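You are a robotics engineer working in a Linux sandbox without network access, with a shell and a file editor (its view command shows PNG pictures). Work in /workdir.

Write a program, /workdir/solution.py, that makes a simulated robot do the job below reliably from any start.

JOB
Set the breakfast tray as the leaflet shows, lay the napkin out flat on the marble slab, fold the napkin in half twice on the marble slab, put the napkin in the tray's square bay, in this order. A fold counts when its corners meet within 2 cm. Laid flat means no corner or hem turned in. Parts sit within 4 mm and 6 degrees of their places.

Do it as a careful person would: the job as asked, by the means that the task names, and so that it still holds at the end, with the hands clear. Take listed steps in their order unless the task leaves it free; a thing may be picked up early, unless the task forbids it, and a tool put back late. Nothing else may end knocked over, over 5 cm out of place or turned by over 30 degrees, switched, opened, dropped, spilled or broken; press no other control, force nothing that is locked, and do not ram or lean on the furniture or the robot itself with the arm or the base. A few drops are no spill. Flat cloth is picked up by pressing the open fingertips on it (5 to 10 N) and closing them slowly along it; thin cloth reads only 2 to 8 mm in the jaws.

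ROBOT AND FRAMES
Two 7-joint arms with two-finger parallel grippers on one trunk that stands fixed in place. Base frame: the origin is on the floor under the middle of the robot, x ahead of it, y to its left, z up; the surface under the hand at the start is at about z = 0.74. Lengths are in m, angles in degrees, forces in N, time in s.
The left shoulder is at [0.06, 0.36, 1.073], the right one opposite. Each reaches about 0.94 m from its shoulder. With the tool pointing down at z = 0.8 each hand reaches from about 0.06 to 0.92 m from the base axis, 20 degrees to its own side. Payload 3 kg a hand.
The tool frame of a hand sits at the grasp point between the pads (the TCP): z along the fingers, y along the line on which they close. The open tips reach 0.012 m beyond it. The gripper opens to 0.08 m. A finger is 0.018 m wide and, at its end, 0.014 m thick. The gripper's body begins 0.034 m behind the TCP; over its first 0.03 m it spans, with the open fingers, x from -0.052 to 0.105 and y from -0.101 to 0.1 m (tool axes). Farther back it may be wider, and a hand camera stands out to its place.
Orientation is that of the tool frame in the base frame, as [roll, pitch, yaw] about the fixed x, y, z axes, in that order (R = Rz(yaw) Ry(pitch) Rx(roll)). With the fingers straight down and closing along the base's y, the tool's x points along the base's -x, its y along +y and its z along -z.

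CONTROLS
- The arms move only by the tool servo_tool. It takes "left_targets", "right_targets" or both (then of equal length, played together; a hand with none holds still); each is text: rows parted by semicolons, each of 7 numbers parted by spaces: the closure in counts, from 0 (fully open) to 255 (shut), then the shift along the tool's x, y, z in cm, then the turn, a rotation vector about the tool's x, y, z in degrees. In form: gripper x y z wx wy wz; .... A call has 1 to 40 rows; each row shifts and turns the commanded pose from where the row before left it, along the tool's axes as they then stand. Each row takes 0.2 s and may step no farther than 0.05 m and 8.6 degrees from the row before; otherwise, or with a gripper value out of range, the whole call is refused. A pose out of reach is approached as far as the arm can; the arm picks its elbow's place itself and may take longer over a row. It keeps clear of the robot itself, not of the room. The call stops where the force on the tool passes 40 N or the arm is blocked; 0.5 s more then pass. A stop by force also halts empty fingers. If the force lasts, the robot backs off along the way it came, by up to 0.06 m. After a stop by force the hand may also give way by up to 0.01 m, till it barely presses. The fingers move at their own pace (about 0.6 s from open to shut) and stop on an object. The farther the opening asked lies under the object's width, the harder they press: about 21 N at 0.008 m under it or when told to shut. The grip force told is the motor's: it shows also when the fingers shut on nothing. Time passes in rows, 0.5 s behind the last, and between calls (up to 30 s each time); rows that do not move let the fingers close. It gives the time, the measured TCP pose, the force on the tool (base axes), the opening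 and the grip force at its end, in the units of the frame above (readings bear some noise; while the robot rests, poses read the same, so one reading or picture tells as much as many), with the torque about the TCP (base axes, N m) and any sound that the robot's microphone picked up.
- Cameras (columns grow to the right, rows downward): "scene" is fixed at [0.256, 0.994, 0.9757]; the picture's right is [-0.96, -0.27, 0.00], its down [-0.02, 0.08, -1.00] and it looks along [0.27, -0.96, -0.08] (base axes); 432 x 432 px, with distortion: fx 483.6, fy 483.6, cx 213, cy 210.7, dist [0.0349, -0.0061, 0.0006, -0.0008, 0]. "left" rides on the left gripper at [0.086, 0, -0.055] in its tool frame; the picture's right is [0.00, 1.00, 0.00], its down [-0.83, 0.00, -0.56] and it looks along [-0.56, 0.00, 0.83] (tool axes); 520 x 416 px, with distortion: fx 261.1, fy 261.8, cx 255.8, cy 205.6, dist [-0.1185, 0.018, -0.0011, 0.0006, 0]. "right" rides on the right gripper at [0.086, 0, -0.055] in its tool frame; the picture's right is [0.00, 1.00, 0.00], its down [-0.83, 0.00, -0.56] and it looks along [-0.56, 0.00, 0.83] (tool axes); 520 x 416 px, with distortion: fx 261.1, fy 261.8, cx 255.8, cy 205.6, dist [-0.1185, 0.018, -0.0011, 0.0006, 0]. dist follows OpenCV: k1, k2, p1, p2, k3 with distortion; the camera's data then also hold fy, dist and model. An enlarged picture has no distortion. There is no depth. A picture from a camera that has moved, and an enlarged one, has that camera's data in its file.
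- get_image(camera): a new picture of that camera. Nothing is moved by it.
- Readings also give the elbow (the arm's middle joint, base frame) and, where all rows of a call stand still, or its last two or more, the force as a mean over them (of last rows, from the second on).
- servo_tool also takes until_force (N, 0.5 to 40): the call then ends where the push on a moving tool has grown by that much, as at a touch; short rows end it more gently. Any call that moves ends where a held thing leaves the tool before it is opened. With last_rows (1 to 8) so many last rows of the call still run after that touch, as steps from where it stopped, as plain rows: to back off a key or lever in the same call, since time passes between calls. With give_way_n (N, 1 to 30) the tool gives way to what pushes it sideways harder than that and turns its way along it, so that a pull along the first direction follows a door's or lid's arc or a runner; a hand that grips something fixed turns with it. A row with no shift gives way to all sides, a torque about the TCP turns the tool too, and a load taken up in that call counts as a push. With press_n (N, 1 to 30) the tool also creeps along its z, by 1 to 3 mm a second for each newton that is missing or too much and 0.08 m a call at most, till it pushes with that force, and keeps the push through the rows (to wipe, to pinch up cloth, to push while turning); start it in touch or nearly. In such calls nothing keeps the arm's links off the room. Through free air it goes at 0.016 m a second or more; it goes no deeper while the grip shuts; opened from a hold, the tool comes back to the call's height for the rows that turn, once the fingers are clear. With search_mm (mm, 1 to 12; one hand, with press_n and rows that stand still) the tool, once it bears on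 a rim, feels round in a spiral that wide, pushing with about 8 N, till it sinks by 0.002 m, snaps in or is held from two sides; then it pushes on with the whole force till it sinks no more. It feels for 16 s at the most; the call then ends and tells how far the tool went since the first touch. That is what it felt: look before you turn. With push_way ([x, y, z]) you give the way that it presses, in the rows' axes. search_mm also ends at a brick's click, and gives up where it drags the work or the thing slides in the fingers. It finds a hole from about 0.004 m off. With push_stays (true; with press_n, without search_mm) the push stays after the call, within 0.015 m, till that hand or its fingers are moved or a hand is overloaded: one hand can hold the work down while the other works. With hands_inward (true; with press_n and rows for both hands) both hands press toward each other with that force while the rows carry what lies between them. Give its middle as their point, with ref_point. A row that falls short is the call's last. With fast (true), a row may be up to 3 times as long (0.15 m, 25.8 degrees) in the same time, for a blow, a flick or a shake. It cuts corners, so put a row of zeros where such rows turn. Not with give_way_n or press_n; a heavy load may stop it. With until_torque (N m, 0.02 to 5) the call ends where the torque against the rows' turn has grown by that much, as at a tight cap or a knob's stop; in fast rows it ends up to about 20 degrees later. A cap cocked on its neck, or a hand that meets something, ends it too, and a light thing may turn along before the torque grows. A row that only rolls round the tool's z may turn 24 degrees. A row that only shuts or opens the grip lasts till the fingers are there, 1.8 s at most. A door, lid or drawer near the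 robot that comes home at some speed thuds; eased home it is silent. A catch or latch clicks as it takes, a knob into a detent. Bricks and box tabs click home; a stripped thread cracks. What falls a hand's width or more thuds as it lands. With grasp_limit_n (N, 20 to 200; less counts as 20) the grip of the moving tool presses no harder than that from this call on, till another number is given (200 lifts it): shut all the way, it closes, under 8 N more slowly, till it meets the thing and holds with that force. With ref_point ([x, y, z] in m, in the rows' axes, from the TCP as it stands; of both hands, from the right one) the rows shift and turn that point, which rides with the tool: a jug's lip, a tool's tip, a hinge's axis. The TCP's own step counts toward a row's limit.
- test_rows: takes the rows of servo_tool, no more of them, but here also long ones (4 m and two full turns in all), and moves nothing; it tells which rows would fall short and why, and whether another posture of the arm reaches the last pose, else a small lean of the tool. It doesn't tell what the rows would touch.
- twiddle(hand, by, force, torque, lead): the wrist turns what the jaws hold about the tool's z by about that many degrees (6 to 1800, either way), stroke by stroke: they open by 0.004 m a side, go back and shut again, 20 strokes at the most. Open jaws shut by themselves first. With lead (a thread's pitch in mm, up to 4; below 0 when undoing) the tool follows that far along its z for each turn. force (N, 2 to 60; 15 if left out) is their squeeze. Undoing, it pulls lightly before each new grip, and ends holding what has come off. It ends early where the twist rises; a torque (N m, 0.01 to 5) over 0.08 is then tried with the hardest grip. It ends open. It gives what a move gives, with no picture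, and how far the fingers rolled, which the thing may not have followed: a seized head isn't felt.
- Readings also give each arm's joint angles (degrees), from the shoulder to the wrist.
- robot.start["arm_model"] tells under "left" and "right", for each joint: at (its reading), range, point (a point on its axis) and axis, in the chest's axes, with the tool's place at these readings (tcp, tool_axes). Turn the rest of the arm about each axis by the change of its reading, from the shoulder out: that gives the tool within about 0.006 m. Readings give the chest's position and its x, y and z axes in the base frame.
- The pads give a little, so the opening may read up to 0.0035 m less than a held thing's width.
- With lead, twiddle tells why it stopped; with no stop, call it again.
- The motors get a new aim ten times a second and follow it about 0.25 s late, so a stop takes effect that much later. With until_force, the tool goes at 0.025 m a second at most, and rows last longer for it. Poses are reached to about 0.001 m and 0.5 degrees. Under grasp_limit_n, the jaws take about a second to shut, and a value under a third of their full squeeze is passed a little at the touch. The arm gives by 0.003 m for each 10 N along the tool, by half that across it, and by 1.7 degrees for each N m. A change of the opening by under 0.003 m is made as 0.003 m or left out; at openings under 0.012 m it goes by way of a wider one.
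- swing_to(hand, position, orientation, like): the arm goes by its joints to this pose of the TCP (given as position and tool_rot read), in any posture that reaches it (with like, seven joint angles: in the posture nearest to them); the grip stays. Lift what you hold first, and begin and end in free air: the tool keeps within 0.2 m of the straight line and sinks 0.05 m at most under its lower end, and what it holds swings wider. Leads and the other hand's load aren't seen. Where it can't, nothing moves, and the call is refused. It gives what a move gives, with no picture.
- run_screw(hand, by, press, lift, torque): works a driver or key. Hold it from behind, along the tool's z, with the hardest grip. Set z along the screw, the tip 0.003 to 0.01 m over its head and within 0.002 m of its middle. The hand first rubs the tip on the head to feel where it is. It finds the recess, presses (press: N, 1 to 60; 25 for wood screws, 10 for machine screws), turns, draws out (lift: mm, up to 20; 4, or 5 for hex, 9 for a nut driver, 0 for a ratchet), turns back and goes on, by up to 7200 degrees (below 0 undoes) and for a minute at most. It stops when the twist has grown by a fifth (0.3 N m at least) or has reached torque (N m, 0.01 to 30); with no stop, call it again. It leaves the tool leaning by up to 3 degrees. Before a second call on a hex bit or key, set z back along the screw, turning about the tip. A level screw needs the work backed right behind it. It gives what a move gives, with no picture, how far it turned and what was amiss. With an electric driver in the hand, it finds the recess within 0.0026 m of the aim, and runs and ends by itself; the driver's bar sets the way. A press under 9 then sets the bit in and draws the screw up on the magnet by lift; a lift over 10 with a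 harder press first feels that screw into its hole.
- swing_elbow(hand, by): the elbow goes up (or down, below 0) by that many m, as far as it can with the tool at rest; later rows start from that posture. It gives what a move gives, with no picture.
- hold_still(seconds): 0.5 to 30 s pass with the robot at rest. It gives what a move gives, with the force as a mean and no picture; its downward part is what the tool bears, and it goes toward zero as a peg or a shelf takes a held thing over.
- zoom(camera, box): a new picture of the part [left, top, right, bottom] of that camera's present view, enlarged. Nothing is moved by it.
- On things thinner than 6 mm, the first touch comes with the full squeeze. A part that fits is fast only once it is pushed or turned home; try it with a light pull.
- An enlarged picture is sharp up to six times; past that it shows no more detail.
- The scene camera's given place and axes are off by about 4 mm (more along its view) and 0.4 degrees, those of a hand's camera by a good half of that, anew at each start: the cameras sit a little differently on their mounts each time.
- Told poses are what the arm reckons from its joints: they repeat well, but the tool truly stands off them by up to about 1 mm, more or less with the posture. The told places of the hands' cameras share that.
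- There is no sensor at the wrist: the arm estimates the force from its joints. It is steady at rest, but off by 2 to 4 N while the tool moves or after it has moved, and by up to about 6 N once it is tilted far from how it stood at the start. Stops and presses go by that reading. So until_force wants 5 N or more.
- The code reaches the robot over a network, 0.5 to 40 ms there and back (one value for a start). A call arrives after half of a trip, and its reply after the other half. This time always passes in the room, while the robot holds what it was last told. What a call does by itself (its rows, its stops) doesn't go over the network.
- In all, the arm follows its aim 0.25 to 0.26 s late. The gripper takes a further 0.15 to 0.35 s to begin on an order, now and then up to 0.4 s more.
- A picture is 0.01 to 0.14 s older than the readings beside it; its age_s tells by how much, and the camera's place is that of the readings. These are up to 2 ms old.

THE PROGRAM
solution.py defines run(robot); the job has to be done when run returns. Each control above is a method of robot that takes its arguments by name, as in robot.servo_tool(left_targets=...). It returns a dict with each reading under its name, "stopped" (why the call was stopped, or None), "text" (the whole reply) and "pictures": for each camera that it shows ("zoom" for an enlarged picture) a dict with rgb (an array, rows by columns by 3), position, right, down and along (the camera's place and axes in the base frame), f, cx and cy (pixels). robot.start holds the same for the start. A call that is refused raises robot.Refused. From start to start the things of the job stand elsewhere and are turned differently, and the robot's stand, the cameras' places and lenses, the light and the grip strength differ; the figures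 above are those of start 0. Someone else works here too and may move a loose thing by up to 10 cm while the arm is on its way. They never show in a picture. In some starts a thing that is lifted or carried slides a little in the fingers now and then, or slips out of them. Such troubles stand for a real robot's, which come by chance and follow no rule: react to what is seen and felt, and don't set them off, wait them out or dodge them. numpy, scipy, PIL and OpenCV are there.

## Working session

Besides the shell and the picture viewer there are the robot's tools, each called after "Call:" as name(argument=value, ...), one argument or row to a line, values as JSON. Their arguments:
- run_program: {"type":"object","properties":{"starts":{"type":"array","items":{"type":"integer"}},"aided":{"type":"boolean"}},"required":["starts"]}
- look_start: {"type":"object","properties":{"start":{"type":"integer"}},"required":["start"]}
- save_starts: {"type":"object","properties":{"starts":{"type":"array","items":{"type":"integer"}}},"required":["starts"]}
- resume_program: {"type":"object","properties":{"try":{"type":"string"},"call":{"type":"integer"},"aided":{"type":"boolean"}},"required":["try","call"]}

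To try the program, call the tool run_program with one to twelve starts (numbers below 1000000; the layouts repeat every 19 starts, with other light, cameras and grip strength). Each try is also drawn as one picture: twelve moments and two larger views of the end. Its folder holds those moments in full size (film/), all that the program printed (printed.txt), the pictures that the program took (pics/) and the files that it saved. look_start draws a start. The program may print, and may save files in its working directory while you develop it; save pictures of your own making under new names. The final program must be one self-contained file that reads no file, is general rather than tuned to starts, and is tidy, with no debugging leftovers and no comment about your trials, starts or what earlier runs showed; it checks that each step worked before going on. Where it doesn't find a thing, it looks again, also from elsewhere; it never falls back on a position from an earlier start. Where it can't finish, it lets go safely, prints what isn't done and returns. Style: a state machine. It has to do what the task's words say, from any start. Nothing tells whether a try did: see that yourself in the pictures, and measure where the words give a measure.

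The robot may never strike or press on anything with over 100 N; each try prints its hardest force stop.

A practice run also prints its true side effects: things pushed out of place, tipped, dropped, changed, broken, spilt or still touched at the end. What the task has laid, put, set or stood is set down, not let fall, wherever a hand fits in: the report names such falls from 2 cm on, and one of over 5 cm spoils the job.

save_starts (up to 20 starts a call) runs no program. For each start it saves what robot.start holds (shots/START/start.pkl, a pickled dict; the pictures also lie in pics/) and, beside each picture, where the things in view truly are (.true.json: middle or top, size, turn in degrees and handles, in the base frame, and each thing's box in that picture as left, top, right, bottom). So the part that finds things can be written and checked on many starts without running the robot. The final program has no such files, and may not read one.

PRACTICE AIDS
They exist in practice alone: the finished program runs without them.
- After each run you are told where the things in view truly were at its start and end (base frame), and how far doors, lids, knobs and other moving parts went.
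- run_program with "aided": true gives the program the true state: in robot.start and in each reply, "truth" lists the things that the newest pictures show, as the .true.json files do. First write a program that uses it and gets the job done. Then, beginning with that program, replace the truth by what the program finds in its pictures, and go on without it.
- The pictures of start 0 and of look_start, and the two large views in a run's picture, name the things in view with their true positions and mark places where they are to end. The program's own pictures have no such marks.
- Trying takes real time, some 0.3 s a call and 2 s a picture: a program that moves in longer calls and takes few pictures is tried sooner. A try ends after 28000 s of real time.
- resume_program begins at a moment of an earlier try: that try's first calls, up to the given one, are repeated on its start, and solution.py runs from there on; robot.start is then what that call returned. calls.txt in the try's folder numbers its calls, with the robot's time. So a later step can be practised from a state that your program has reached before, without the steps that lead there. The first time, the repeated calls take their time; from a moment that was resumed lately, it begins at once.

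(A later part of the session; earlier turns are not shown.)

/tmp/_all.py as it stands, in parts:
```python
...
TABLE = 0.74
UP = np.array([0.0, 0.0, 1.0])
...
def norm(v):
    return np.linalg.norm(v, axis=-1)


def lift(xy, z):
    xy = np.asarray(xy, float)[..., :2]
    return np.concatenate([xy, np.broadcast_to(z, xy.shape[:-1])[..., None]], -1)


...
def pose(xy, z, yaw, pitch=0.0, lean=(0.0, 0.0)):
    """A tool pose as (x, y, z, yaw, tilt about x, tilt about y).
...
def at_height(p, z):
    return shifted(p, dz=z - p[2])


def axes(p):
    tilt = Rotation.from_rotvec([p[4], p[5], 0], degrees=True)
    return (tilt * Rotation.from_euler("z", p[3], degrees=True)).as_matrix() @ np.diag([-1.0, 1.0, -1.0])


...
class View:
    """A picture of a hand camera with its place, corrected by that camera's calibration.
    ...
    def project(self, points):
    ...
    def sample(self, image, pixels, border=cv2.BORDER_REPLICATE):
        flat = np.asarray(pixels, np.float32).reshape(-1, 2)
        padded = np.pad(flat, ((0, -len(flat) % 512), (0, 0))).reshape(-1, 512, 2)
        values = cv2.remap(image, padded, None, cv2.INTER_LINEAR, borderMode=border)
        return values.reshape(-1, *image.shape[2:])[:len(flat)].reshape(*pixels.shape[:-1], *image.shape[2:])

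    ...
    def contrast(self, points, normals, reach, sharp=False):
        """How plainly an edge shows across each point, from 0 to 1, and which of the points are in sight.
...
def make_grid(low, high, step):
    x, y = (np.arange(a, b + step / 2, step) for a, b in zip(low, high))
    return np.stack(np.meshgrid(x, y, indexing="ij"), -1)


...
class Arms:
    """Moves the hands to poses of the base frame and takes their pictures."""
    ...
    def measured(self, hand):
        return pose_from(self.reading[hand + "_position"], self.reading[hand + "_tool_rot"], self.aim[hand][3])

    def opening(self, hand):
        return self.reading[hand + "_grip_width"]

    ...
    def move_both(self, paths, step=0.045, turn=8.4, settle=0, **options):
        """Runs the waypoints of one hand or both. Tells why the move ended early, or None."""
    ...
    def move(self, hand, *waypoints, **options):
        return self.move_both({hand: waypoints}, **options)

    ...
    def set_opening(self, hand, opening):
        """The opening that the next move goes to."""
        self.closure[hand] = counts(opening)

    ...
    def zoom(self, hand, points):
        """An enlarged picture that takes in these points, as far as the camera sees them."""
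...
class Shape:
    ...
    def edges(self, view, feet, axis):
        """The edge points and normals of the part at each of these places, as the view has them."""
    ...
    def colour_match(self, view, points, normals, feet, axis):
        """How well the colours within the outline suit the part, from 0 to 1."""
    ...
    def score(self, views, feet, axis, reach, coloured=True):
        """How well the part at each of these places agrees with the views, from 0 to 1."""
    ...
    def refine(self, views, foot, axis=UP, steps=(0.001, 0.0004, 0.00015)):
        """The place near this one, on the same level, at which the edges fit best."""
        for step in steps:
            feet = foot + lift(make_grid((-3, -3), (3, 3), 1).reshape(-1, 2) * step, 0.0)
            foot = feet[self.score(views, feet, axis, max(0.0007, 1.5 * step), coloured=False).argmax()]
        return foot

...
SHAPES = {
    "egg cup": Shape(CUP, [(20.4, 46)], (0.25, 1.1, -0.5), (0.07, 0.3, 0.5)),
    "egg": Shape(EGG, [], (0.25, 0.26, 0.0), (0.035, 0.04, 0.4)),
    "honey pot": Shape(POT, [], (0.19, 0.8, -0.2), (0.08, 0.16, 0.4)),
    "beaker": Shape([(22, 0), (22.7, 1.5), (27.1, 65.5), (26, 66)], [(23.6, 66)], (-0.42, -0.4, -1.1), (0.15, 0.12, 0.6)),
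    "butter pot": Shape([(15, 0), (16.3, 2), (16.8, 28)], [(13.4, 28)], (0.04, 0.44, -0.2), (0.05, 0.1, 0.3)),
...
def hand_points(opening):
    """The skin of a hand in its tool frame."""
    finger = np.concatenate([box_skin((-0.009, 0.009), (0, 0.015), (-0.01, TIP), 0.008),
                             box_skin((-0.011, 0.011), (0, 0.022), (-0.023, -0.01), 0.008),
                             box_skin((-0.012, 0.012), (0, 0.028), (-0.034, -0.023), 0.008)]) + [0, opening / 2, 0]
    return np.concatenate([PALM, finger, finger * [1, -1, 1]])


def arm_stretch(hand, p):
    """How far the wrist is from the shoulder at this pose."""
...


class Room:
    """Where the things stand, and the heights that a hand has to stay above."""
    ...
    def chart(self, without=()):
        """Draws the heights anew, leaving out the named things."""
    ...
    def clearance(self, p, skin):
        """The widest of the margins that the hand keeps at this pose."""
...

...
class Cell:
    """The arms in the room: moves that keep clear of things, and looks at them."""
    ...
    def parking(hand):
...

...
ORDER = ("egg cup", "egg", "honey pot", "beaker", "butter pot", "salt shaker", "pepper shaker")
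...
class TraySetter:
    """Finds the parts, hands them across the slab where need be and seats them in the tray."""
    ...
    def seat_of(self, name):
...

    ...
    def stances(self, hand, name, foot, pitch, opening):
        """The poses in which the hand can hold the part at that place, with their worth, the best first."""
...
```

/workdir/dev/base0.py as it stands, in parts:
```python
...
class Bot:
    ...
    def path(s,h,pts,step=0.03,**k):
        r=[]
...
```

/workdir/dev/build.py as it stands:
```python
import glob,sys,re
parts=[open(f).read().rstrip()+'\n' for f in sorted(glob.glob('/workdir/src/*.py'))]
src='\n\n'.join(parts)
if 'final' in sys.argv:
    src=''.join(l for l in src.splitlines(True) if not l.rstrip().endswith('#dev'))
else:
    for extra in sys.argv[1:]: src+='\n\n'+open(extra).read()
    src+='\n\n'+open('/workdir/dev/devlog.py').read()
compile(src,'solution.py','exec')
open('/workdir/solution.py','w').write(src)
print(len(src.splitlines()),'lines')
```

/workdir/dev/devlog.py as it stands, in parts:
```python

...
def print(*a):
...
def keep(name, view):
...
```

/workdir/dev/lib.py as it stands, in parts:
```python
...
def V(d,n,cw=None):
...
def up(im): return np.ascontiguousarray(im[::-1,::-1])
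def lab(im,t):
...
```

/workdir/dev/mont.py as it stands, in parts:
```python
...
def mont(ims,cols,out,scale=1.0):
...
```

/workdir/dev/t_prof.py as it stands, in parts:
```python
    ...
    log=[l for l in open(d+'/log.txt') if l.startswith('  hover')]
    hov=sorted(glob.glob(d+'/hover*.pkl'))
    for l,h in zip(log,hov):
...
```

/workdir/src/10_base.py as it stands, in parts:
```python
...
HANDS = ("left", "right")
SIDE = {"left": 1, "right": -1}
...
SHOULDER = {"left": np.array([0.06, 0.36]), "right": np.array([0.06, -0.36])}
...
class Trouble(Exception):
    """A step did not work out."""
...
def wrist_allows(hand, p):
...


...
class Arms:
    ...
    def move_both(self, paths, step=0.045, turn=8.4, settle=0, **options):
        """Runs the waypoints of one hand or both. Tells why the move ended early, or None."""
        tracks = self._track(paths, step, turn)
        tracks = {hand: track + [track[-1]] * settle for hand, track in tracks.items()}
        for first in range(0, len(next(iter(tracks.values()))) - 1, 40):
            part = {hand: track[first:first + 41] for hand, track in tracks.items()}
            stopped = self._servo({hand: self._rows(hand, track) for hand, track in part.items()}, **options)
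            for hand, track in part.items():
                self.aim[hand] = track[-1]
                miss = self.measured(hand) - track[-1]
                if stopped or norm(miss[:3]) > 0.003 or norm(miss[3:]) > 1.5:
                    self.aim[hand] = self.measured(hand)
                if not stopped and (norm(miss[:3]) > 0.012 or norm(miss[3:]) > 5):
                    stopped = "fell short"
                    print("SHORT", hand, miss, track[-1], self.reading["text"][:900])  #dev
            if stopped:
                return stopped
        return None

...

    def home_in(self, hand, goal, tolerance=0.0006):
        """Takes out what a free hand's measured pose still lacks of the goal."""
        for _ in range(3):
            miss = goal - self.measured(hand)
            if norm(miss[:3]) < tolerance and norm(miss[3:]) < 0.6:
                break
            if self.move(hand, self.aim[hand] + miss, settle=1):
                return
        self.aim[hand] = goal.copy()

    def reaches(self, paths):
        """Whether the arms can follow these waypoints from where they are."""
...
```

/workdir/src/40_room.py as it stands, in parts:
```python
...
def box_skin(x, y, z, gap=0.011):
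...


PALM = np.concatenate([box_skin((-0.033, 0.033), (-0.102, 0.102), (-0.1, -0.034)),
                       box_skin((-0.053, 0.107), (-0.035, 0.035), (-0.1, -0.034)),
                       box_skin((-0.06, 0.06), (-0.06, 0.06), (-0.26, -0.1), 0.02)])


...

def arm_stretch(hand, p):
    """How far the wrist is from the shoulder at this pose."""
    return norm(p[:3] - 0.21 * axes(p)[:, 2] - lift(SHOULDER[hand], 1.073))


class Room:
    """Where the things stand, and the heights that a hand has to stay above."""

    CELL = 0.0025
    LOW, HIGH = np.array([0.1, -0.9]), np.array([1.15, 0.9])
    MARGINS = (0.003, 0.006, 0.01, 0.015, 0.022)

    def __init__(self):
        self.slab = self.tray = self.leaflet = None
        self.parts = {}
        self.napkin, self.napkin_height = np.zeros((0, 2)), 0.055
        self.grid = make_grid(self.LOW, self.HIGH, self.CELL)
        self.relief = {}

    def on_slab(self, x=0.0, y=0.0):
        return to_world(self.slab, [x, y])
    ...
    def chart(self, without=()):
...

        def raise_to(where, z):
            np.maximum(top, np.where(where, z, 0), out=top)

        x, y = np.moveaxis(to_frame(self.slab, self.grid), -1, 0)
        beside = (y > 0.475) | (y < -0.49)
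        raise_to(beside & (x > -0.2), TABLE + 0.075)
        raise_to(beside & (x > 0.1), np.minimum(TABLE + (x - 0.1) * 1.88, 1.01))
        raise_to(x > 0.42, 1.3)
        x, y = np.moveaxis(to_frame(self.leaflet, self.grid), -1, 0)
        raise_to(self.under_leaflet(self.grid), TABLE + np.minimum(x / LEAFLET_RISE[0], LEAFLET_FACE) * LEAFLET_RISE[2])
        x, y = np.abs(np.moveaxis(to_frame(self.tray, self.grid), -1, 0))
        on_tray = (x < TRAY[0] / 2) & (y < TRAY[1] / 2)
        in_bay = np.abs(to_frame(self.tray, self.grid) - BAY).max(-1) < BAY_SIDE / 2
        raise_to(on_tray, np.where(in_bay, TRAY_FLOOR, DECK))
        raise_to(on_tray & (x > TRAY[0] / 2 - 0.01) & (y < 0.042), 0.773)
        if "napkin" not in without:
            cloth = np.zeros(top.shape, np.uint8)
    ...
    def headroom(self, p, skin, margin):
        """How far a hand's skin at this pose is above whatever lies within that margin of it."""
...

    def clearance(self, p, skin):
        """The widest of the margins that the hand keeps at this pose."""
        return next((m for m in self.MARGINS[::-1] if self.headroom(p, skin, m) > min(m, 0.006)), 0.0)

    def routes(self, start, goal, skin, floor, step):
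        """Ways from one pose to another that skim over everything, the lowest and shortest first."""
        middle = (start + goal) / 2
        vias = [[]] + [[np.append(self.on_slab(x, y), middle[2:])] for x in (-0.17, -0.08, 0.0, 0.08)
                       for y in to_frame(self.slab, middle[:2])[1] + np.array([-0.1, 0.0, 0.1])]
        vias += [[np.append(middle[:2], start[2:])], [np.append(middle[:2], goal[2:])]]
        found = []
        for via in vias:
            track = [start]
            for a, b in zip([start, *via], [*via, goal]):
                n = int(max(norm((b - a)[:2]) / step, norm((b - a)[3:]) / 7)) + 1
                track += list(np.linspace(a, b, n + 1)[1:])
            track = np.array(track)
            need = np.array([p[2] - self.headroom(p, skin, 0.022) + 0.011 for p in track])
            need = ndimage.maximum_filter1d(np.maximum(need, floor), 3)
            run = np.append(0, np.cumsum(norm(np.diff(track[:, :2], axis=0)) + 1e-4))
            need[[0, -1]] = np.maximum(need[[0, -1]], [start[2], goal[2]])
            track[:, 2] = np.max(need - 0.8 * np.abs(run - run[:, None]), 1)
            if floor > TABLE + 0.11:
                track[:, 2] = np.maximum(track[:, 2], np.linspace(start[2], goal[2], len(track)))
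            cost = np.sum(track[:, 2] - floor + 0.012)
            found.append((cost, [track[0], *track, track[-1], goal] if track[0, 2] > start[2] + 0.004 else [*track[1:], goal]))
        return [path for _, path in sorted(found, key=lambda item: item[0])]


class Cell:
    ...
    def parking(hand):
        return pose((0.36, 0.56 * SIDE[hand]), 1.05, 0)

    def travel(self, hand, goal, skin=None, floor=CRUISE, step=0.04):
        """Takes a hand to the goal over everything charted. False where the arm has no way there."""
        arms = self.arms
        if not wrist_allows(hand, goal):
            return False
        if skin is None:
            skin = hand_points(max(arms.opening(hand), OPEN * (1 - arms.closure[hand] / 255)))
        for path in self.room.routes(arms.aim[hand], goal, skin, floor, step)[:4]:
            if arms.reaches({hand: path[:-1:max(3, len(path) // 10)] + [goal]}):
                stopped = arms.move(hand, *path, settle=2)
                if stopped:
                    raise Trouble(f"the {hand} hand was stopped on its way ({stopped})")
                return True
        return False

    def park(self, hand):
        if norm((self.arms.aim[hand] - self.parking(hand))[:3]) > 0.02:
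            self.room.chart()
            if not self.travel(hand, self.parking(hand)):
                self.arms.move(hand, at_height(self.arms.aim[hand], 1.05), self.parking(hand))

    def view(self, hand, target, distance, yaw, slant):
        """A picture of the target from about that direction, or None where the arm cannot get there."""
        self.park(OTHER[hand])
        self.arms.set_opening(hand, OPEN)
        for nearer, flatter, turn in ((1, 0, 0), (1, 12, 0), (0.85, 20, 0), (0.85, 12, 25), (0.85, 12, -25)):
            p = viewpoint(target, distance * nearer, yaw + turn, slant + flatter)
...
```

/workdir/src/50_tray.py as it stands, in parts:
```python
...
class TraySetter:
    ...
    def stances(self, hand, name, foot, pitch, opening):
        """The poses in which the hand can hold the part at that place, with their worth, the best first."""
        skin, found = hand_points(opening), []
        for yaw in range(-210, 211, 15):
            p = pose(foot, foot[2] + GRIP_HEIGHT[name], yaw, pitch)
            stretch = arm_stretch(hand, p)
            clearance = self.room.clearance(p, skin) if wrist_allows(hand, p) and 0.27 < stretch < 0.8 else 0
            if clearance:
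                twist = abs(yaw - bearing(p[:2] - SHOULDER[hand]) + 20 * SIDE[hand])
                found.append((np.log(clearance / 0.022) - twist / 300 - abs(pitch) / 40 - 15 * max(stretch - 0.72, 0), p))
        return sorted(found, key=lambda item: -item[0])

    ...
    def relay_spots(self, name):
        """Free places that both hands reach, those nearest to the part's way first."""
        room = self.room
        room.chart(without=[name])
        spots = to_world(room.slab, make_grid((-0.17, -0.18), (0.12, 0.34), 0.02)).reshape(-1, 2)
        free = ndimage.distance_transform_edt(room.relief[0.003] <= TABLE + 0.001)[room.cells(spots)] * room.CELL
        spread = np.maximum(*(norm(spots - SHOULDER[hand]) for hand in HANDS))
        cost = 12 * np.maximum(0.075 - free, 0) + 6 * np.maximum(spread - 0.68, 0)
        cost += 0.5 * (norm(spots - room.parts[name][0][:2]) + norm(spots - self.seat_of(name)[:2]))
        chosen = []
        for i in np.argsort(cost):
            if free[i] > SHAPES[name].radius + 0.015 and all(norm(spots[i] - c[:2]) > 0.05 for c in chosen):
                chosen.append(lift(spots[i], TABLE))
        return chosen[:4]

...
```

```bash
cd /workdir && cat > dev/t_stance.py <<'EOF'
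import sys; sys.path.insert(0,'/workdir/dev')
from lib import *
class C: pass
for S,L in (((0.6449,-0.0611,0),(0.8149,-0.0407,0.35)),((0.495,-0.0577,0),(0.644,-0.0514,-3.3)),((0.546,0.0888,0),(0.693,0.096,-1.7))):
    c=C(); c.room=Room(); c.arms=None; r=c.room
    r.slab=np.array(S); r.leaflet=np.array(L); r.tray=r.slab+[-0.007,-0.346,0]
    t=TraySetter(c)
    print('S',S)
    for name in ORDER:
        r.chart(without=['egg cup'] if name=='egg' else [])
        seat=t.seat_of(name)
        out=[]
        for pitch in (0,12,24,36,-12,-24):
            st=t.stances('right',name,seat,pitch,2*SHAPES[name].radius+0.01)
            out+=[(round(w,2),pitch,int(p[3]),r.clearance(p,hand_points(2*SHAPES[name].radius+0.01)),round(arm_stretch('right',p),2)) for w,p in st]
        print(' ',name,len(out),sorted(out)[::-1][:5])
        r.parts[name]=(seat,UP)
EOF
python3 dev/t_stance.py | sed 's/np.float64//g'
```

```text
S (0.6449, -0.0611, 0)
  egg cup 78 [((-0.0), 0, 15, 0.022, (0.71)), ((-0.05), 0, 0, 0.022, (0.71)), ((-0.1), 0, -15, 0.022, (0.71)), ((-0.3), -12, 15, 0.022, (0.67)), ((-0.35), -12, 0, 0.022, (0.66))]
  egg 112 [((-0.0), 0, 15, 0.022, (0.7)), ((-0.05), 0, 30, 0.022, (0.7)), ((-0.05), 0, 0, 0.022, (0.7)), ((-0.1), 0, 45, 0.022, (0.7)), ((-0.1), 0, -15, 0.022, (0.7))]
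  honey pot 23 [((-1.12), -12, -90, 0.015, (0.72)), ((-1.41), -12, -75, 0.01, (0.71)), ((-1.79), 24, 90, 0.01, (0.73)), ((-1.87), -12, -60, 0.006, (0.7)), ((-1.93), 12, 120, 0.006, (0.7))]
  beaker 10 [((-0.66), 0, -30, 0.015, (0.73)), ((-2.22), 0, -15, 0.003, (0.73)), ((-2.32), 0, -45, 0.003, (0.73)), ((-2.37), 0, -60, 0.003, (0.73)), ((-2.41), 12, -60, 0.006, (0.76))]
  butter pot 0 []
  salt shaker 63 [((-0.56), 0, -30, 0.015, (0.65)), ((-0.61), 0, -45, 0.015, (0.65)), ((-0.76), -12, 0, 0.015, (0.61)), ((-0.77), -24, -30, 0.022, (0.58)), ((-0.81), -12, -15, 0.015, (0.61))]
  pepper shaker 5 [((-0.81), 0, 15, 0.01, (0.66)), ((-1.33), 0, 0, 0.006, (0.66)), ((-1.42), 0, 45, 0.006, (0.66)), ((-1.87), 0, 180, 0.006, (0.66)), ((-2.06), 0, 30, 0.003, (0.66))]
S (0.495, -0.0577, 0)
  egg cup 79 [((-0.0), 0, 15, 0.022, (0.56)), ((-0.05), 0, 0, 0.022, (0.56)), ((-0.1), 0, -15, 0.022, (0.56)), ((-0.3), 12, 15, 0.022, (0.6)), ((-0.3), -12, 15, 0.022, (0.52))]
  egg 113 [((-0.0), 0, 15, 0.022, (0.56)), ((-0.05), 0, 30, 0.022, (0.56)), ((-0.05), 0, 0, 0.022, (0.56)), ((-0.1), 0, 45, 0.022, (0.56)), ((-0.1), 0, -15, 0.022, (0.56))]
  honey pot 4 [((-2.32), 12, 30, 0.003, (0.61)), ((-2.42), 12, 60, 0.003, (0.6)), ((-2.47), 12, 75, 0.003, (0.59)), ((-2.52), 12, 90, 0.003, (0.58))]
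  beaker 10 [((-0.51), 0, -30, 0.015, (0.58)), ((-1.83), 12, -60, 0.006, (0.61)), ((-2.07), 0, -15, 0.003, (0.58)), ((-2.17), 0, -45, 0.003, (0.58)), ((-2.22), 0, -60, 0.003, (0.58))]
  butter pot 0 []
  salt shaker 63 [((-0.56), 0, -30, 0.015, (0.5)), ((-0.61), 0, -45, 0.015, (0.5)), ((-0.76), -12, 0, 0.015, (0.46)), ((-0.81), -12, -15, 0.015, (0.46)), ((-0.86), -12, -30, 0.015, (0.47))]
  pepper shaker 5 [((-1.32), 0, 0, 0.006, (0.51)), ((-1.33), 0, 15, 0.006, (0.51)), ((-1.43), 0, 45, 0.006, (0.51)), ((-1.88), 0, 180, 0.006, (0.51)), ((-2.07), 0, 30, 0.003, (0.51))]
S (0.546, 0.0888, 0)
  egg cup 81 [((-0.05), 0, 15, 0.022, (0.62)), ((-0.1), 0, 0, 0.022, (0.62)), ((-0.15), 0, -15, 0.022, (0.62)), ((-0.35), 12, 15, 0.022, (0.66)), ((-0.4), 12, 0, 0.022, (0.66))]
  egg 114 [((-0.0), 0, 30, 0.022, (0.61)), ((-0.05), 0, 45, 0.022, (0.61)), ((-0.05), 0, 15, 0.022, (0.61)), ((-0.1), 0, 60, 0.022, (0.61)), ((-0.1), 0, 0, 0.022, (0.61))]
  honey pot 3 [((-2.37), 12, 60, 0.003, (0.68)), ((-2.42), 12, 75, 0.003, (0.67)), ((-2.47), 12, 90, 0.003, (0.66))]
  beaker 7 [((-0.96), 0, -30, 0.01, (0.62)), ((-2.22), 0, -45, 0.003, (0.62)), ((-2.27), 0, -60, 0.003, (0.62)), ((-2.32), 0, -75, 0.003, (0.62)), ((-2.37), 0, -90, 0.003, (0.62))]
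  butter pot 0 []
  salt shaker 61 [((-0.66), 0, -45, 0.015, (0.58)), ((-0.81), -12, 0, 0.015, (0.54)), ((-0.83), -24, -30, 0.022, (0.53)), ((-0.86), -12, -15, 0.015, (0.54)), ((-0.91), -12, -30, 0.015, (0.55))]
  pepper shaker 6 [((-0.82), 0, 15, 0.01, (0.55)), ((-1.32), 0, 30, 0.006, (0.55)), ((-1.37), 0, 45, 0.006, (0.55)), ((-1.38), 0, 0, 0.006, (0.55)), ((-1.82), 0, 180, 0.006, (0.55))]
```

```bash
cd /workdir && cat > dev/t_hover.py <<'EOF'
import sys; sys.path.insert(0,'/workdir/dev')
from lib import *
for d in sorted(glob.glob('/workdir/runs/012_*')):
  for p in sorted(glob.glob(d+'/hover*.pkl')):
    nm=os.path.basename(p)[:-4]; v=V(d,nm); name=nm.split('_')[1]; sh=SHAPES[name]
    foot=lift(v.tool[:2],TABLE)
    feet=foot+lift(make_grid((-.012,-.012),(.012,.012),.002).reshape(-1,2),0.)
    f=sh.refine([v],feet[sh.score([v],feet,UP,.002,False).argmax()])
    P,N=sh.edges(v,f[None],UP)
    e=sh.score([v],f[None],UP,.0012,False)[0]
    c,seen=v.contrast(P,N,.002,True)
    cm=sh.colour_match(v,P,N,f[None],UP)[0]
    if e<.55 or cm<.7 or norm(f-foot)>.003: print(d[-2:],nm,(f-foot)[:2]*1000,'edge %.2f sharp %.2f colour %.2f'%(e,(c*seen)[0,:48].sum()/max(seen[0,:48].sum(),34),cm))
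EOF
python3 dev/t_hover.py
```

```text
t0 hover120_butter pot [ 0.4 -0.6] edge 0.83 sharp 0.42 colour 0.34
t0 hover131_pepper shaker [-0.05 -0.15] edge 0.71 sharp 0.31 colour 0.68
t0 hover132_pepper shaker [-0.4   0.45] edge 0.71 sharp 0.29 colour 0.66
t1 hover125_butter pot [-0.6   1.85] edge 0.83 sharp 0.64 colour 0.10
t1 hover126_butter pot [-1.45  0.85] edge 0.83 sharp 0.63 colour 0.10
t1 hover127_butter pot [-1.15  0.55] edge 0.83 sharp 0.63 colour 0.10
t1 hover135_pepper shaker [  3.9  -11.45] edge 0.28 sharp 0.11 colour 0.71
t2 hover107_egg [-0.55 -1.  ] edge 0.71 sharp 0.41 colour 0.54
t2 hover125_butter pot [0.85 1.75] edge 0.81 sharp 0.49 colour 0.13
t2 hover126_butter pot [0.6  1.55] edge 0.80 sharp 0.48 colour 0.13
t2 hover127_butter pot [0.55 0.75] edge 0.81 sharp 0.49 colour 0.12
t2 hover128_salt shaker [-12.55   4.65] edge 0.30 sharp 0.08 colour 0.41
t2 hover129_salt shaker [0.  2.4] edge 0.70 sharp 0.45 colour 0.54
t2 hover132_salt shaker [0.85 0.7 ] edge 0.61 sharp 0.40 colour 0.64
t4 hover104_egg cup [ 2.65 -0.35] edge 0.69 sharp 0.40 colour 0.27
t4 hover105_egg cup [1.4 0.2] edge 0.71 sharp 0.44 colour 0.21
t4 hover113_butter pot [-2.4  -1.85] edge 0.81 sharp 0.51 colour 0.80
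t5 hover100_egg cup [-8.35 -2.  ] edge 0.38 sharp 0.10 colour 0.18
t5 hover101_egg cup [1.75 0.35] edge 0.90 sharp 0.83 colour 0.59
t5 hover105_egg [1.25 2.85] edge 0.72 sharp 0.45 colour 0.97
t5 hover108_egg [ 1.15 -3.25] edge 0.83 sharp 0.66 colour 0.99
t5 hover115_honey pot [ 2.85 -1.4 ] edge 0.84 sharp 0.60 colour 0.88
t5 hover120_beaker [-1.65  2.55] edge 0.82 sharp 0.56 colour 0.98
t5 hover130_butter pot [1.4  1.25] edge 0.78 sharp 0.45 colour 0.53
t5 hover133_butter pot [1.15 0.6 ] edge 0.78 sharp 0.46 colour 0.56
t5 hover140_pepper shaker [ 2.45 -1.9 ] edge 0.72 sharp 0.37 colour 0.81
t6 hover103_egg cup [ 2.6 -0.4] edge 0.91 sharp 0.87 colour 0.63
t6 hover107_egg [-2.4 -2. ] edge 0.74 sharp 0.40 colour 1.00
t6 hover121_beaker [2.45 2.45] edge 0.78 sharp 0.60 colour 0.99
t6 hover125_butter pot [-1.45 -1.4 ] edge 0.75 sharp 0.43 colour 0.57
t6 hover128_butter pot [ 0.9  -1.75] edge 0.76 sharp 0.47 colour 0.45
t6 hover131_butter pot [ 0.75 -2.35] edge 0.77 sharp 0.48 colour 0.43
t6 hover137_salt shaker [8.8  3.25] edge 0.40 sharp 0.14 colour 0.96
t6 hover138_salt shaker [ 4.1  -1.65] edge 0.42 sharp 0.04 colour 0.96
t6 hover139_salt shaker [9.6  1.35] edge 0.39 sharp 0.12 colour 0.97
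t6 hover140_pepper shaker [-1.   -3.15] edge 0.66 sharp 0.38 colour 0.79
t6 hover143_pepper shaker [2.7  2.45] edge 0.70 sharp 0.43 colour 0.99
```

```bash
cd /workdir && cat > dev/x_hand.py <<'EOF'
def _run(robot):
    a = Arms(robot)
    a.move_both({'right': [at_height(a.aim['right'], 1.08), Cell.parking('right')], 'left': [at_height(a.aim['left'], 1.08), pose((0.36, 0.56), 0.96, 0)]}, settle=2)
    for i, (yaw, w) in enumerate(((15.7, .08), (15.7+90, .045), (15.7-90, .045))):
        a.set_opening('left', w)
        a.move('left', pose((0.38, 0.56), 0.93, yaw), settle=3)
        pic = robot.zoom(camera='scene', box=[70, 50, 360, 340])['pictures']['zoom']
        keep(f'h{i}', View(pic, a.measured('left'), a.opening('left'), np.zeros(9), np.zeros(2)))
EOF
python3 dev/build.py dev/x_hand.py; python3 - <<'EOF'
import sys; sys.path.insert(0,'/workdir/dev')
from lib import *
ims=[]
for n in ('hover137_salt shaker','held136_salt shaker','hover134_salt shaker'):
    try:
        v=V('012_start6',n); ims.append(lab(up(v.rgb),n))
    except Exception as e: print(e)
mont(ims,3,'/workdir/view/a.png')
EOF
```

```text
1164 lines
```

Call:
run_program(
  starts=[0],
)

```text
start 0: the program ran to its end; ended at 454 s after 337 calls; force stops 0; side effects: none; picture: runs/013_start0/film.png
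truly, at the start (base frame, m): blue coffee beaker middle [0.46, 0.215, 0.773], turned 96.0 degrees; small honey pot middle [0.704, 0.304, 0.766], turned 170.0 degrees; yellow egg cup middle [0.799, 0.211, 0.763], turned -121.0 degrees; boiled egg middle [0.585, 0.213, 0.767], turned -59.0 degrees; salt shaker middle [0.571, 0.343, 0.769], turned -16.0 degrees; pepper shaker middle [0.379, 0.354, 0.769], turned -150.0 degrees; green butter pot middle [0.323, 0.207, 0.754], turned -157.0 degrees; napkin middle [0.409, -0.063, 0.755], its own corners [[0.443, -0.031, 0.741], [0.498, -0.092, 0.759], [0.437, -0.183, 0.741], [0.303, 0.031, 0.743]], 33% lying open; marble slab top [0.495, -0.06, 0.74], turned 90.0 degrees; tray's square bay top [0.421, -0.406, 0.747], turned -90.0 degrees; wooden egg rest middle [0.46, 0.32, 0.749], turned -90.0 degrees; red feeder roof middle [0.525, 0.5, 0.78], turned 0.0 degrees; breakfast leaflet middle [0.738, -0.061, 0.873], turned -94.0 degrees; fat ball middle [0.355, 0.45, 0.781], turned -90.0 degrees; breakfast tray middle [0.488, -0.406, 0.756], turned -90.0 degrees; fat ball middle [0.355, 0.53, 0.781], turned -90.0 degrees
truly, at the end (base frame, m): blue coffee beaker middle [0.627, -0.478, 0.78], turned -39.0 degrees; small honey pot middle [0.626, -0.334, 0.773], turned 20.0 degrees; yellow egg cup middle [0.799, 0.211, 0.763], turned -121.0 degrees; boiled egg middle [0.566, 0.04, 0.767], turned -89.0 degrees; salt shaker middle [0.554, -0.335, 0.776], turned -1.0 degrees; pepper shaker middle [0.554, -0.475, 0.776], turned 90.0 degrees; green butter pot middle [0.549, -0.405, 0.761], turned 127.0 degrees; napkin middle [0.409, -0.063, 0.755], its own corners [[0.443, -0.031, 0.741], [0.498, -0.092, 0.759], [0.437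, -0.183, 0.741], [0.303, 0.031, 0.743]], 33% lying open; marble slab top [0.495, -0.06, 0.74], turned 90.0 degrees; tray's square bay top [0.421, -0.406, 0.747], turned -90.0 degrees; fat ball middle [0.355, 0.53, 0.781], turned -90.0 degrees; fat ball middle [0.355, 0.61, 0.781], turned -90.0 degrees; slotted plant pot middle [0.355, -0.61, 0.771], turned -90.0 degrees; fat ball middle [0.355, 0.45, 0.781], turned -90.0 degrees; level float middle [0.44, -0.605, 0.785], turned -90.0 degrees; slotted plant pot middle [0.355, -0.693, 0.771], turned -90.0 degrees
```

View /workdir/view/a.png

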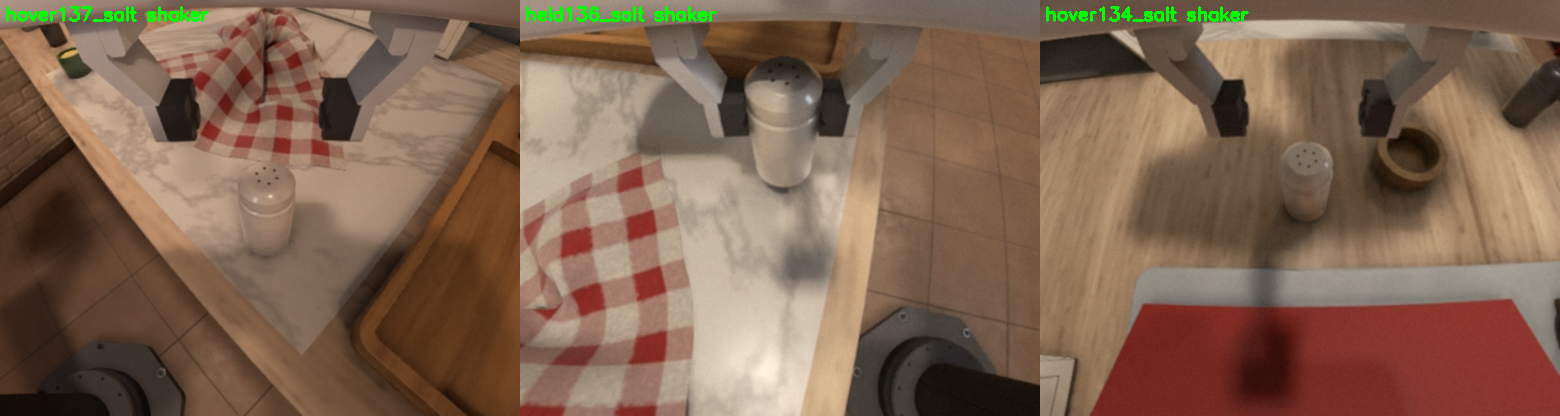

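```bash
cd /workdir && sed -i 's/^def _run/def run/' dev/x_hand.py && python3 dev/build.py dev/x_hand.py
```

```text
1164 lines
```

Call:
run_program(
  starts=[0],
)

```text
start 0: the program ran to its end; ended at 15 s after 7 calls; force stops 0; side effects: none; picture: runs/014_start0/film.png
truly, at the start (base frame, m): blue coffee beaker middle [0.46, 0.215, 0.773], turned 96.0 degrees; small honey pot middle [0.704, 0.304, 0.766], turned 170.0 degrees; yellow egg cup middle [0.799, 0.211, 0.763], turned -121.0 degrees; boiled egg middle [0.585, 0.213, 0.767], turned -59.0 degrees; salt shaker middle [0.571, 0.343, 0.769], turned -16.0 degrees; pepper shaker middle [0.379, 0.354, 0.769], turned -150.0 degrees; green butter pot middle [0.323, 0.207, 0.754], turned -157.0 degrees; napkin middle [0.409, -0.063, 0.755], its own corners [[0.443, -0.031, 0.741], [0.498, -0.092, 0.759], [0.437, -0.183, 0.741], [0.303, 0.031, 0.743]], 33% lying open; marble slab top [0.495, -0.06, 0.74], turned 90.0 degrees; tray's square bay top [0.421, -0.406, 0.747], turned -90.0 degrees; wooden egg rest middle [0.46, 0.32, 0.749], turned -90.0 degrees; red feeder roof middle [0.525, 0.5, 0.78], turned 0.0 degrees; breakfast leaflet middle [0.738, -0.061, 0.873], turned -94.0 degrees; fat ball middle [0.355, 0.45, 0.781], turned -90.0 degrees; breakfast tray middle [0.488, -0.406, 0.756], turned -90.0 degrees; fat ball middle [0.355, 0.53, 0.781], turned -90.0 degrees
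truly, at the end (base frame, m): blue coffee beaker middle [0.46, 0.215, 0.773], turned 96.0 degrees; small honey pot middle [0.704, 0.304, 0.766], turned 170.0 degrees; yellow egg cup middle [0.799, 0.211, 0.763], turned -121.0 degrees; boiled egg middle [0.585, 0.213, 0.767], turned -59.0 degrees; salt shaker middle [0.571, 0.343, 0.769], turned -16.0 degrees; pepper shaker middle [0.379, 0.354, 0.769], turned -150.0 degrees; green butter pot middle [0.323, 0.207, 0.754], turned -157.0 degrees; napkin middle [0.409, -0.063, 0.755], its own corners [[0.443, -0.031, 0.741], [0.498, -0.092, 0.759], [0.437, -0.183, 0.741], [0.303, 0.031, 0.743]], 33% lying open; marble slab top [0.495, -0.06, 0.74], turned 90.0 degrees; tray's square bay top [0.421, -0.406, 0.747], turned -90.0 degrees; fat ball middle [0.355, 0.53, 0.781], turned -90.0 degrees; fat ball middle [0.355, 0.61, 0.781], turned -90.0 degrees; fat ball middle [0.355, 0.45, 0.781], turned -90.0 degrees; red feeder roof middle [0.525, 0.5, 0.78], turned 0.0 degrees; slotted plant pot middle [0.355, -0.61, 0.771], turned -90.0 degrees; level float middle [0.44, -0.605, 0.785], turned -90.0 degrees
```

```bash
cd /workdir && cat runs/014_start0/log.txt; python3 - <<'EOF'
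import sys; sys.path.insert(0,'/workdir/dev')
from lib import *
ims=[]
for n in ('h0','h1','h2'):
    v=V('014_start0',n); im=cv2.resize(v.rgb,None,fx=1,fy=1); print(im.shape)
    A=axes(v.tool)
    for x in np.arange(-.1,.111,.01):
      for z in np.arange(-.15,.021,.01):
        p=v.tool[:3]+A@([x,0,z] if n!='h0' and False else ([x,0,z] if abs(A[:,0]@v.axes[:,0])>.7 else [0,x,z]))
        q=v.project(p); big=abs(x)<1e-6 or abs(z)<1e-6 or abs(round(x*100)%5)==0 and abs(round(z*100)%5)==0
        cv2.circle(im,tuple(np.round(q).astype(int)),2 if big else 1,(255,0,0) if big else (0,255,0),-1)
    ims.append(lab(im,n))
mont(ims,3,'/workdir/view/a.png')
EOF
```

```text
(432, 432, 3)
(432, 432, 3)
(432, 432, 3)
```

View /workdir/view/a.png

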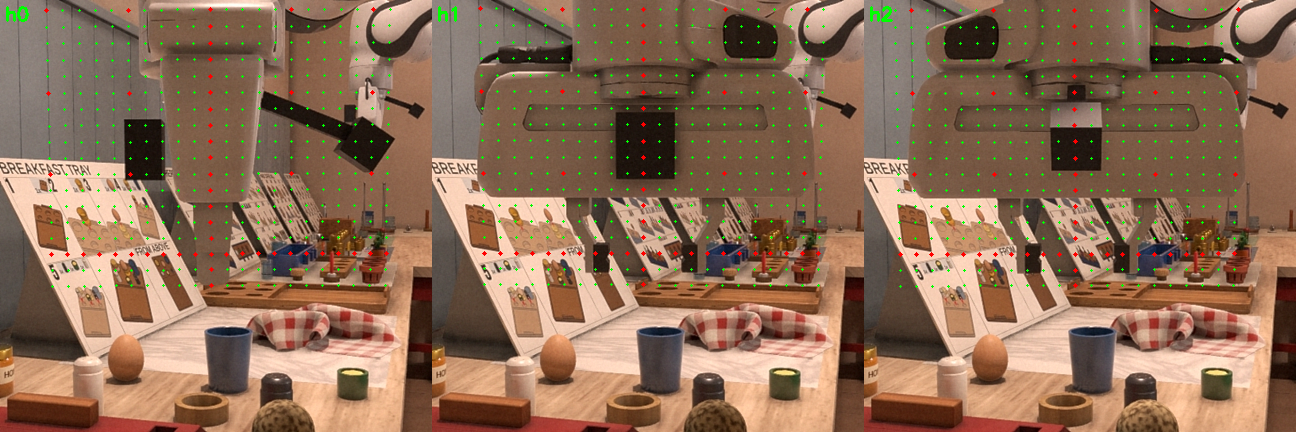

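```bash
cd /workdir && python3 - <<'EOF'
import re
def sub(f,a,b,n=1):
    s=open(f).read(); assert a in s,(f,a); open(f,'w').write(s.replace(a,b,n))
f='src/40_room.py'
sub(f,'''PALM = np.concatenate([box_skin((-0.033, 0.033), (-0.102, 0.102), (-0.1, -0.034)),
                       box_skin((-0.053, 0.107), (-0.035, 0.035), (-0.1, -0.034)),
                       box_skin((-0.06, 0.06), (-0.06, 0.06), (-0.26, -0.1), 0.02)])
''','''PALM = np.concatenate([box_skin((-0.027, 0.027), (-0.102, 0.102), (-0.065, -0.034), 0.008),
                       box_skin((-0.033, 0.033), (-0.102, 0.102), (-0.11, -0.065)),
                       box_skin((-0.053, -0.027), (-0.018, 0.018), (-0.085, -0.046), 0.008),
                       box_skin((0.075, 0.112), (-0.015, 0.015), (-0.09, -0.05), 0.008),
                       box_skin((0.03, 0.075), (-0.006, 0.006), (-0.1, -0.068)),
                       box_skin((-0.055, 0.055), (-0.095, 0.095), (-0.16, -0.11), 0.02),
                       box_skin((-0.06, 0.06), (-0.06, 0.06), (-0.28, -0.16), 0.02)])
''')
sub(f,'''def arm_stretch(hand, p):
    """How far the wrist is from the shoulder at this pose."""
    return norm(p[:3] - 0.21 * axes(p)[:, 2] - lift(SHOULDER[hand], 1.073))
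''','''def arm_strain(hand, p):
    """Zero where the arm is at ease in this pose; it grows as the arm is stretched or folded, to 1 at its limit."""
    stretch = norm(p[:3] - 0.21 * axes(p)[:, 2] - lift(SHOULDER[hand], 1.073))
    folded = norm(p[:2] - 0.3 * axes(p)[:2, 2] - SHOULDER[hand])
    return max((stretch - 0.72) / 0.08, (0.38 - folded) / 0.13, 0.0)
''')
sub(f,'''        raise_to(x > 0.42, 1.3)
''','')
sub(f,'''    def clearance(self, p, skin):
        """The widest of the margins that the hand keeps at this pose."""
        return next((m for m in self.MARGINS[::-1] if self.headroom(p, skin, m) > min(m, 0.006)), 0.0)
''','''    def off_wall(self, p, skin):
        return self.slab[0] + self.WALL - p[0] - np.max(skin @ axes(p)[0])

    def clearance(self, p, skin):
        """The widest of the margins that the hand keeps at this pose."""
        return next((m for m in self.MARGINS[::-1]
                     if self.off_wall(p, skin) > m and self.headroom(p, skin, m) > min(m, 0.006)), 0.0)
''')
sub(f,'''    MARGINS = (0.003, 0.006, 0.01, 0.015, 0.022)
''','''    MARGINS = (0.003, 0.006, 0.01, 0.015, 0.022)
    WALL = 0.42
''')
sub(f,'''            track = np.array(track)
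            need =''','''            track = np.array(track)
            gaps = [self.off_wall(p, skin) for p in track]
            if min(gaps) < min(0.015, gaps[0], gaps[-1]) - 0.001:
                continue
            need =''')
sub(f,'''            if arms.reaches({hand: path[:-1:max(3, len(path) // 10)] + [goal]}):''','''            stride, highest = max(3, len(path) // 10), np.argmax([p[2] for p in path])
            if arms.reaches({hand: path[highest % stride:-1:stride] + [goal]}):''')
sub(f,'''    def park(self, hand):
        if norm((self.arms.aim[hand] - self.parking(hand))[:3]) > 0.02:
            self.room.chart()
            if not self.travel(hand, self.parking(hand)):
                self.arms.move(hand, at_height(self.arms.aim[hand], 1.05), self.parking(hand))
''','''    def park(self, hand):
        """Takes the hand out of the way and the arm to its usual posture."""
        arms, goal = self.arms, self.parking(hand)
        if norm((arms.aim[hand] - goal)[:3]) > 0.02:
            self.room.chart()
            if not self.travel(hand, goal):
                arms.move(hand, at_height(arms.aim[hand], 1.05))
                arms.swing(hand, goal)
            elif arms.contorted(hand):
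                arms.swing(hand, goal)
''')
sub(f,'return pose((0.36, 0.56 * SIDE[hand]), 1.05, 0)','return pose((0.42, 0.56 * SIDE[hand]), 1.07, 0)')
f='src/10_base.py'
sub(f,'''    def home_in(self''','''    def contorted(self, hand):
        joints = self.reading[hand + "_joint angles"]
        print("  joints", hand, joints)  #dev
        return max(abs(joints[2]), abs(joints[4])) > 75

    def swing(self, hand, goal):
        """Goes to the goal by the joints, into the posture that the arm began with."""
        rot = Rotation.from_matrix(axes(goal)).as_euler("xyz", degrees=True)
        try:
            self.reading = self.robot.swing_to(hand=hand, position=goal[:3].tolist(), orientation=rot.tolist(),
                                               like=list(self.robot.start[hand + "_joint angles"]))
        except self.robot.Refused as refusal:
            raise Trouble(f"the {hand} arm finds no way back") from refusal
        self.aim[hand] = goal.copy()
        self.aim[hand] = self.measured(hand)
        print("  SWING", hand, self.aim[hand], self.reading[hand + "_joint angles"])  #dev

    def home_in(self''')
sub(f,'''self.reading["text"][:900])''','''[l for l in self.reading["text"].split("\\n") if "reach" in l or hand + "_joint" in l])''')
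f='src/50_tray.py'
sub(f,'''            stretch = arm_stretch(hand, p)
            clearance = self.room.clearance(p, skin) if wrist_allows(hand, p) and 0.27 < stretch < 0.8 else 0
''','''            strain = arm_strain(hand, p)
            clearance = self.room.clearance(p, skin) if wrist_allows(hand, p) and strain < 1 else 0
''')
sub(f,'''abs(pitch) / 40 - 15 * max(stretch - 0.72, 0), p))''','''abs(pitch) / 40 - 1.2 * strain, p))''')
sub(f,'''        spread = np.maximum(*(norm(spots - SHOULDER[hand]) for hand in HANDS))
        cost = 12 * np.maximum(0.075 - free, 0) + 6 * np.maximum(spread - 0.68, 0)
''','''        spread = np.array([norm(spots - SHOULDER[hand]) for hand in HANDS])
        cost = 12 * np.maximum(0.075 - free, 0) + 6 * np.maximum(np.abs(spread - 0.54) - 0.14, 0).sum(0)
''')
EOF
python3 dev/t_stance.py | sed 's/np.float64//g' 2>&1 | head -5; sed -i "s/round(arm_stretch('right',p),2)/round(arm_strain('right',p),2)/; s/\[:5\])/[:3])/" dev/t_stance.py;  python3 dev/t_stance.py | sed 's/np.float64//g'
```

```text
S (0.6449, -0.0611, 0)
S (0.6449, -0.0611, 0)
  egg cup 78 [((-0.0), 0, 15, 0.022, 0.0), ((-0.05), 0, 0, 0.022, 0.0), ((-0.1), 0, -15, 0.022, 0.0)]
  egg 112 [((-0.0), 0, 15, 0.022, 0.0), ((-0.05), 0, 30, 0.022, 0.0), ((-0.05), 0, 0, 0.022, 0.0)]
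  honey pot 38 [((-0.63), 0, 90, 0.015, (0.02)), ((-0.68), 0, 105, 0.015, (0.02)), ((-0.73), 0, -75, 0.015, (0.02))]
  beaker 24 [((-0.66), 0, -30, 0.015, (0.12)), ((-0.71), 0, -45, 0.015, (0.12)), ((-0.76), 0, -60, 0.015, (0.12))]
  butter pot 2 [((-2.44), 0, 150, 0.003, 0.0), ((-2.49), 0, 165, 0.003, 0.0)]
  salt shaker 80 [((-0.51), 0, -15, 0.015, 0.0), ((-0.56), 0, -30, 0.015, 0.0), ((-0.61), 0, -45, 0.015, 0.0)]
  pepper shaker 15 [((-0.4), 0, 15, 0.015, 0.0), ((-0.82), 0, 0, 0.01, 0.0), ((-1.36), 0, 180, 0.01, 0.0)]
S (0.495, -0.0577, 0)
  egg cup 79 [((-0.0), 0, 15, 0.022, 0.0), ((-0.05), 0, 0, 0.022, 0.0), ((-0.1), 0, -15, 0.022, 0.0)]
  egg 113 [((-0.0), 0, 15, 0.022, 0.0), ((-0.05), 0, 30, 0.022, 0.0), ((-0.05), 0, 0, 0.022, 0.0)]
  honey pot 12 [((-1.01), 0, 90, 0.01, 0.0), ((-1.16), 0, -90, 0.01, 0.0), ((-1.47), 0, 75, 0.006, 0.0)]
  beaker 24 [((-0.18), 0, -45, 0.022, 0.0), ((-0.28), 0, -75, 0.022, 0.0), ((-0.51), 0, -30, 0.015, 0.0)]
  butter pot 2 [((-2.44), 0, 150, 0.003, 0.0), ((-2.49), 0, 165, 0.003, 0.0)]
  salt shaker 79 [((-0.51), 0, -15, 0.015, 0.0), ((-0.56), 0, -30, 0.015, 0.0), ((-0.61), 0, -45, 0.015, 0.0)]
  pepper shaker 15 [((-0.41), 0, 15, 0.015, 0.0), ((-0.81), 0, 0, 0.01, 0.0), ((-1.36), 0, 180, 0.01, 0.0)]
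S (0.546, 0.0888, 0)
  egg cup 81 [((-0.05), 0, 15, 0.022, 0.0), ((-0.1), 0, 0, 0.022, 0.0), ((-0.15), 0, -15, 0.022, 0.0)]
  egg 114 [((-0.0), 0, 30, 0.022, 0.0), ((-0.05), 0, 45, 0.022, 0.0), ((-0.05), 0, 15, 0.022, 0.0)]
  honey pot 11 [((-0.92), 0, 75, 0.01, 0.0), ((-0.97), 0, 90, 0.01, 0.0), ((-1.02), 0, 105, 0.01, 0.0)]
  beaker 22 [((-0.56), 0, -30, 0.015, 0.0), ((-0.61), 0, -45, 0.015, 0.0), ((-0.66), 0, -60, 0.015, 0.0)]
  butter pot 3 [((-2.39), 0, 150, 0.003, 0.0), ((-2.44), 0, 165, 0.003, 0.0), ((-2.49), 0, 180, 0.003, 0.0)]
  salt shaker 78 [((-0.56), 0, -15, 0.015, 0.0), ((-0.61), 0, -30, 0.015, 0.0), ((-0.66), 0, -45, 0.015, 0.0)]
  pepper shaker 18 [((-0.41), 0, 15, 0.015, 0.0), ((-0.86), 0, 45, 0.01, 0.0), ((-0.87), 0, 0, 0.01, 0.0)]Traceback (most recent call last):
  File "/workdir/dev/t_stance.py", line 15, in <module>
    out+=[(round(w,2),pitch,int(p[3]),r.clearance(p,hand_points(2*SHAPES[name].radius+0.01)),round(arm_stretch('right',p),2)) for w,p in st]
                                                                                                   ^^^^^^^^^^^
NameError: name 'arm_stretch' is not defined. Did you mean: 'arm_strain'?
```

```bash
cd /workdir && python3 - <<'EOF'
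import sys; sys.path.insert(0,'/workdir/dev')
from lib import *
ims=[]
for d,n in (('012_start6','hover137_salt shaker'),('012_start6','hover134_salt shaker'),('012_start1','hover128_salt shaker'),('012_start1','down129_salt shaker'),('012_start1','seat130_salt shaker'),('012_start1','hover136_pepper shaker')):
    v=V(d,n)
    f=lift(v.tool[:2],TABLE) if n.startswith('hover') else v.tool[:3]-UP*.044
    if n.startswith('hover') and '137' not in n: f=SHAPES['salt shaker'].refine([v],f)
    g=make_grid(f[:2]-.02,f[:2]+.02,.0001)
    im=v.sample(v.rgb,v.project(lift(g,f[2]+.058)))
    im=np.ascontiguousarray(im)
    cv2.circle(im,(200,200),55,(0,255,0),1); cv2.circle(im,(200,200),99,(255,0,0),1)
    ims.append(lab(im,n))
mont(ims,3,'/workdir/view/a.png')
EOF
```

```text
(no output)
```

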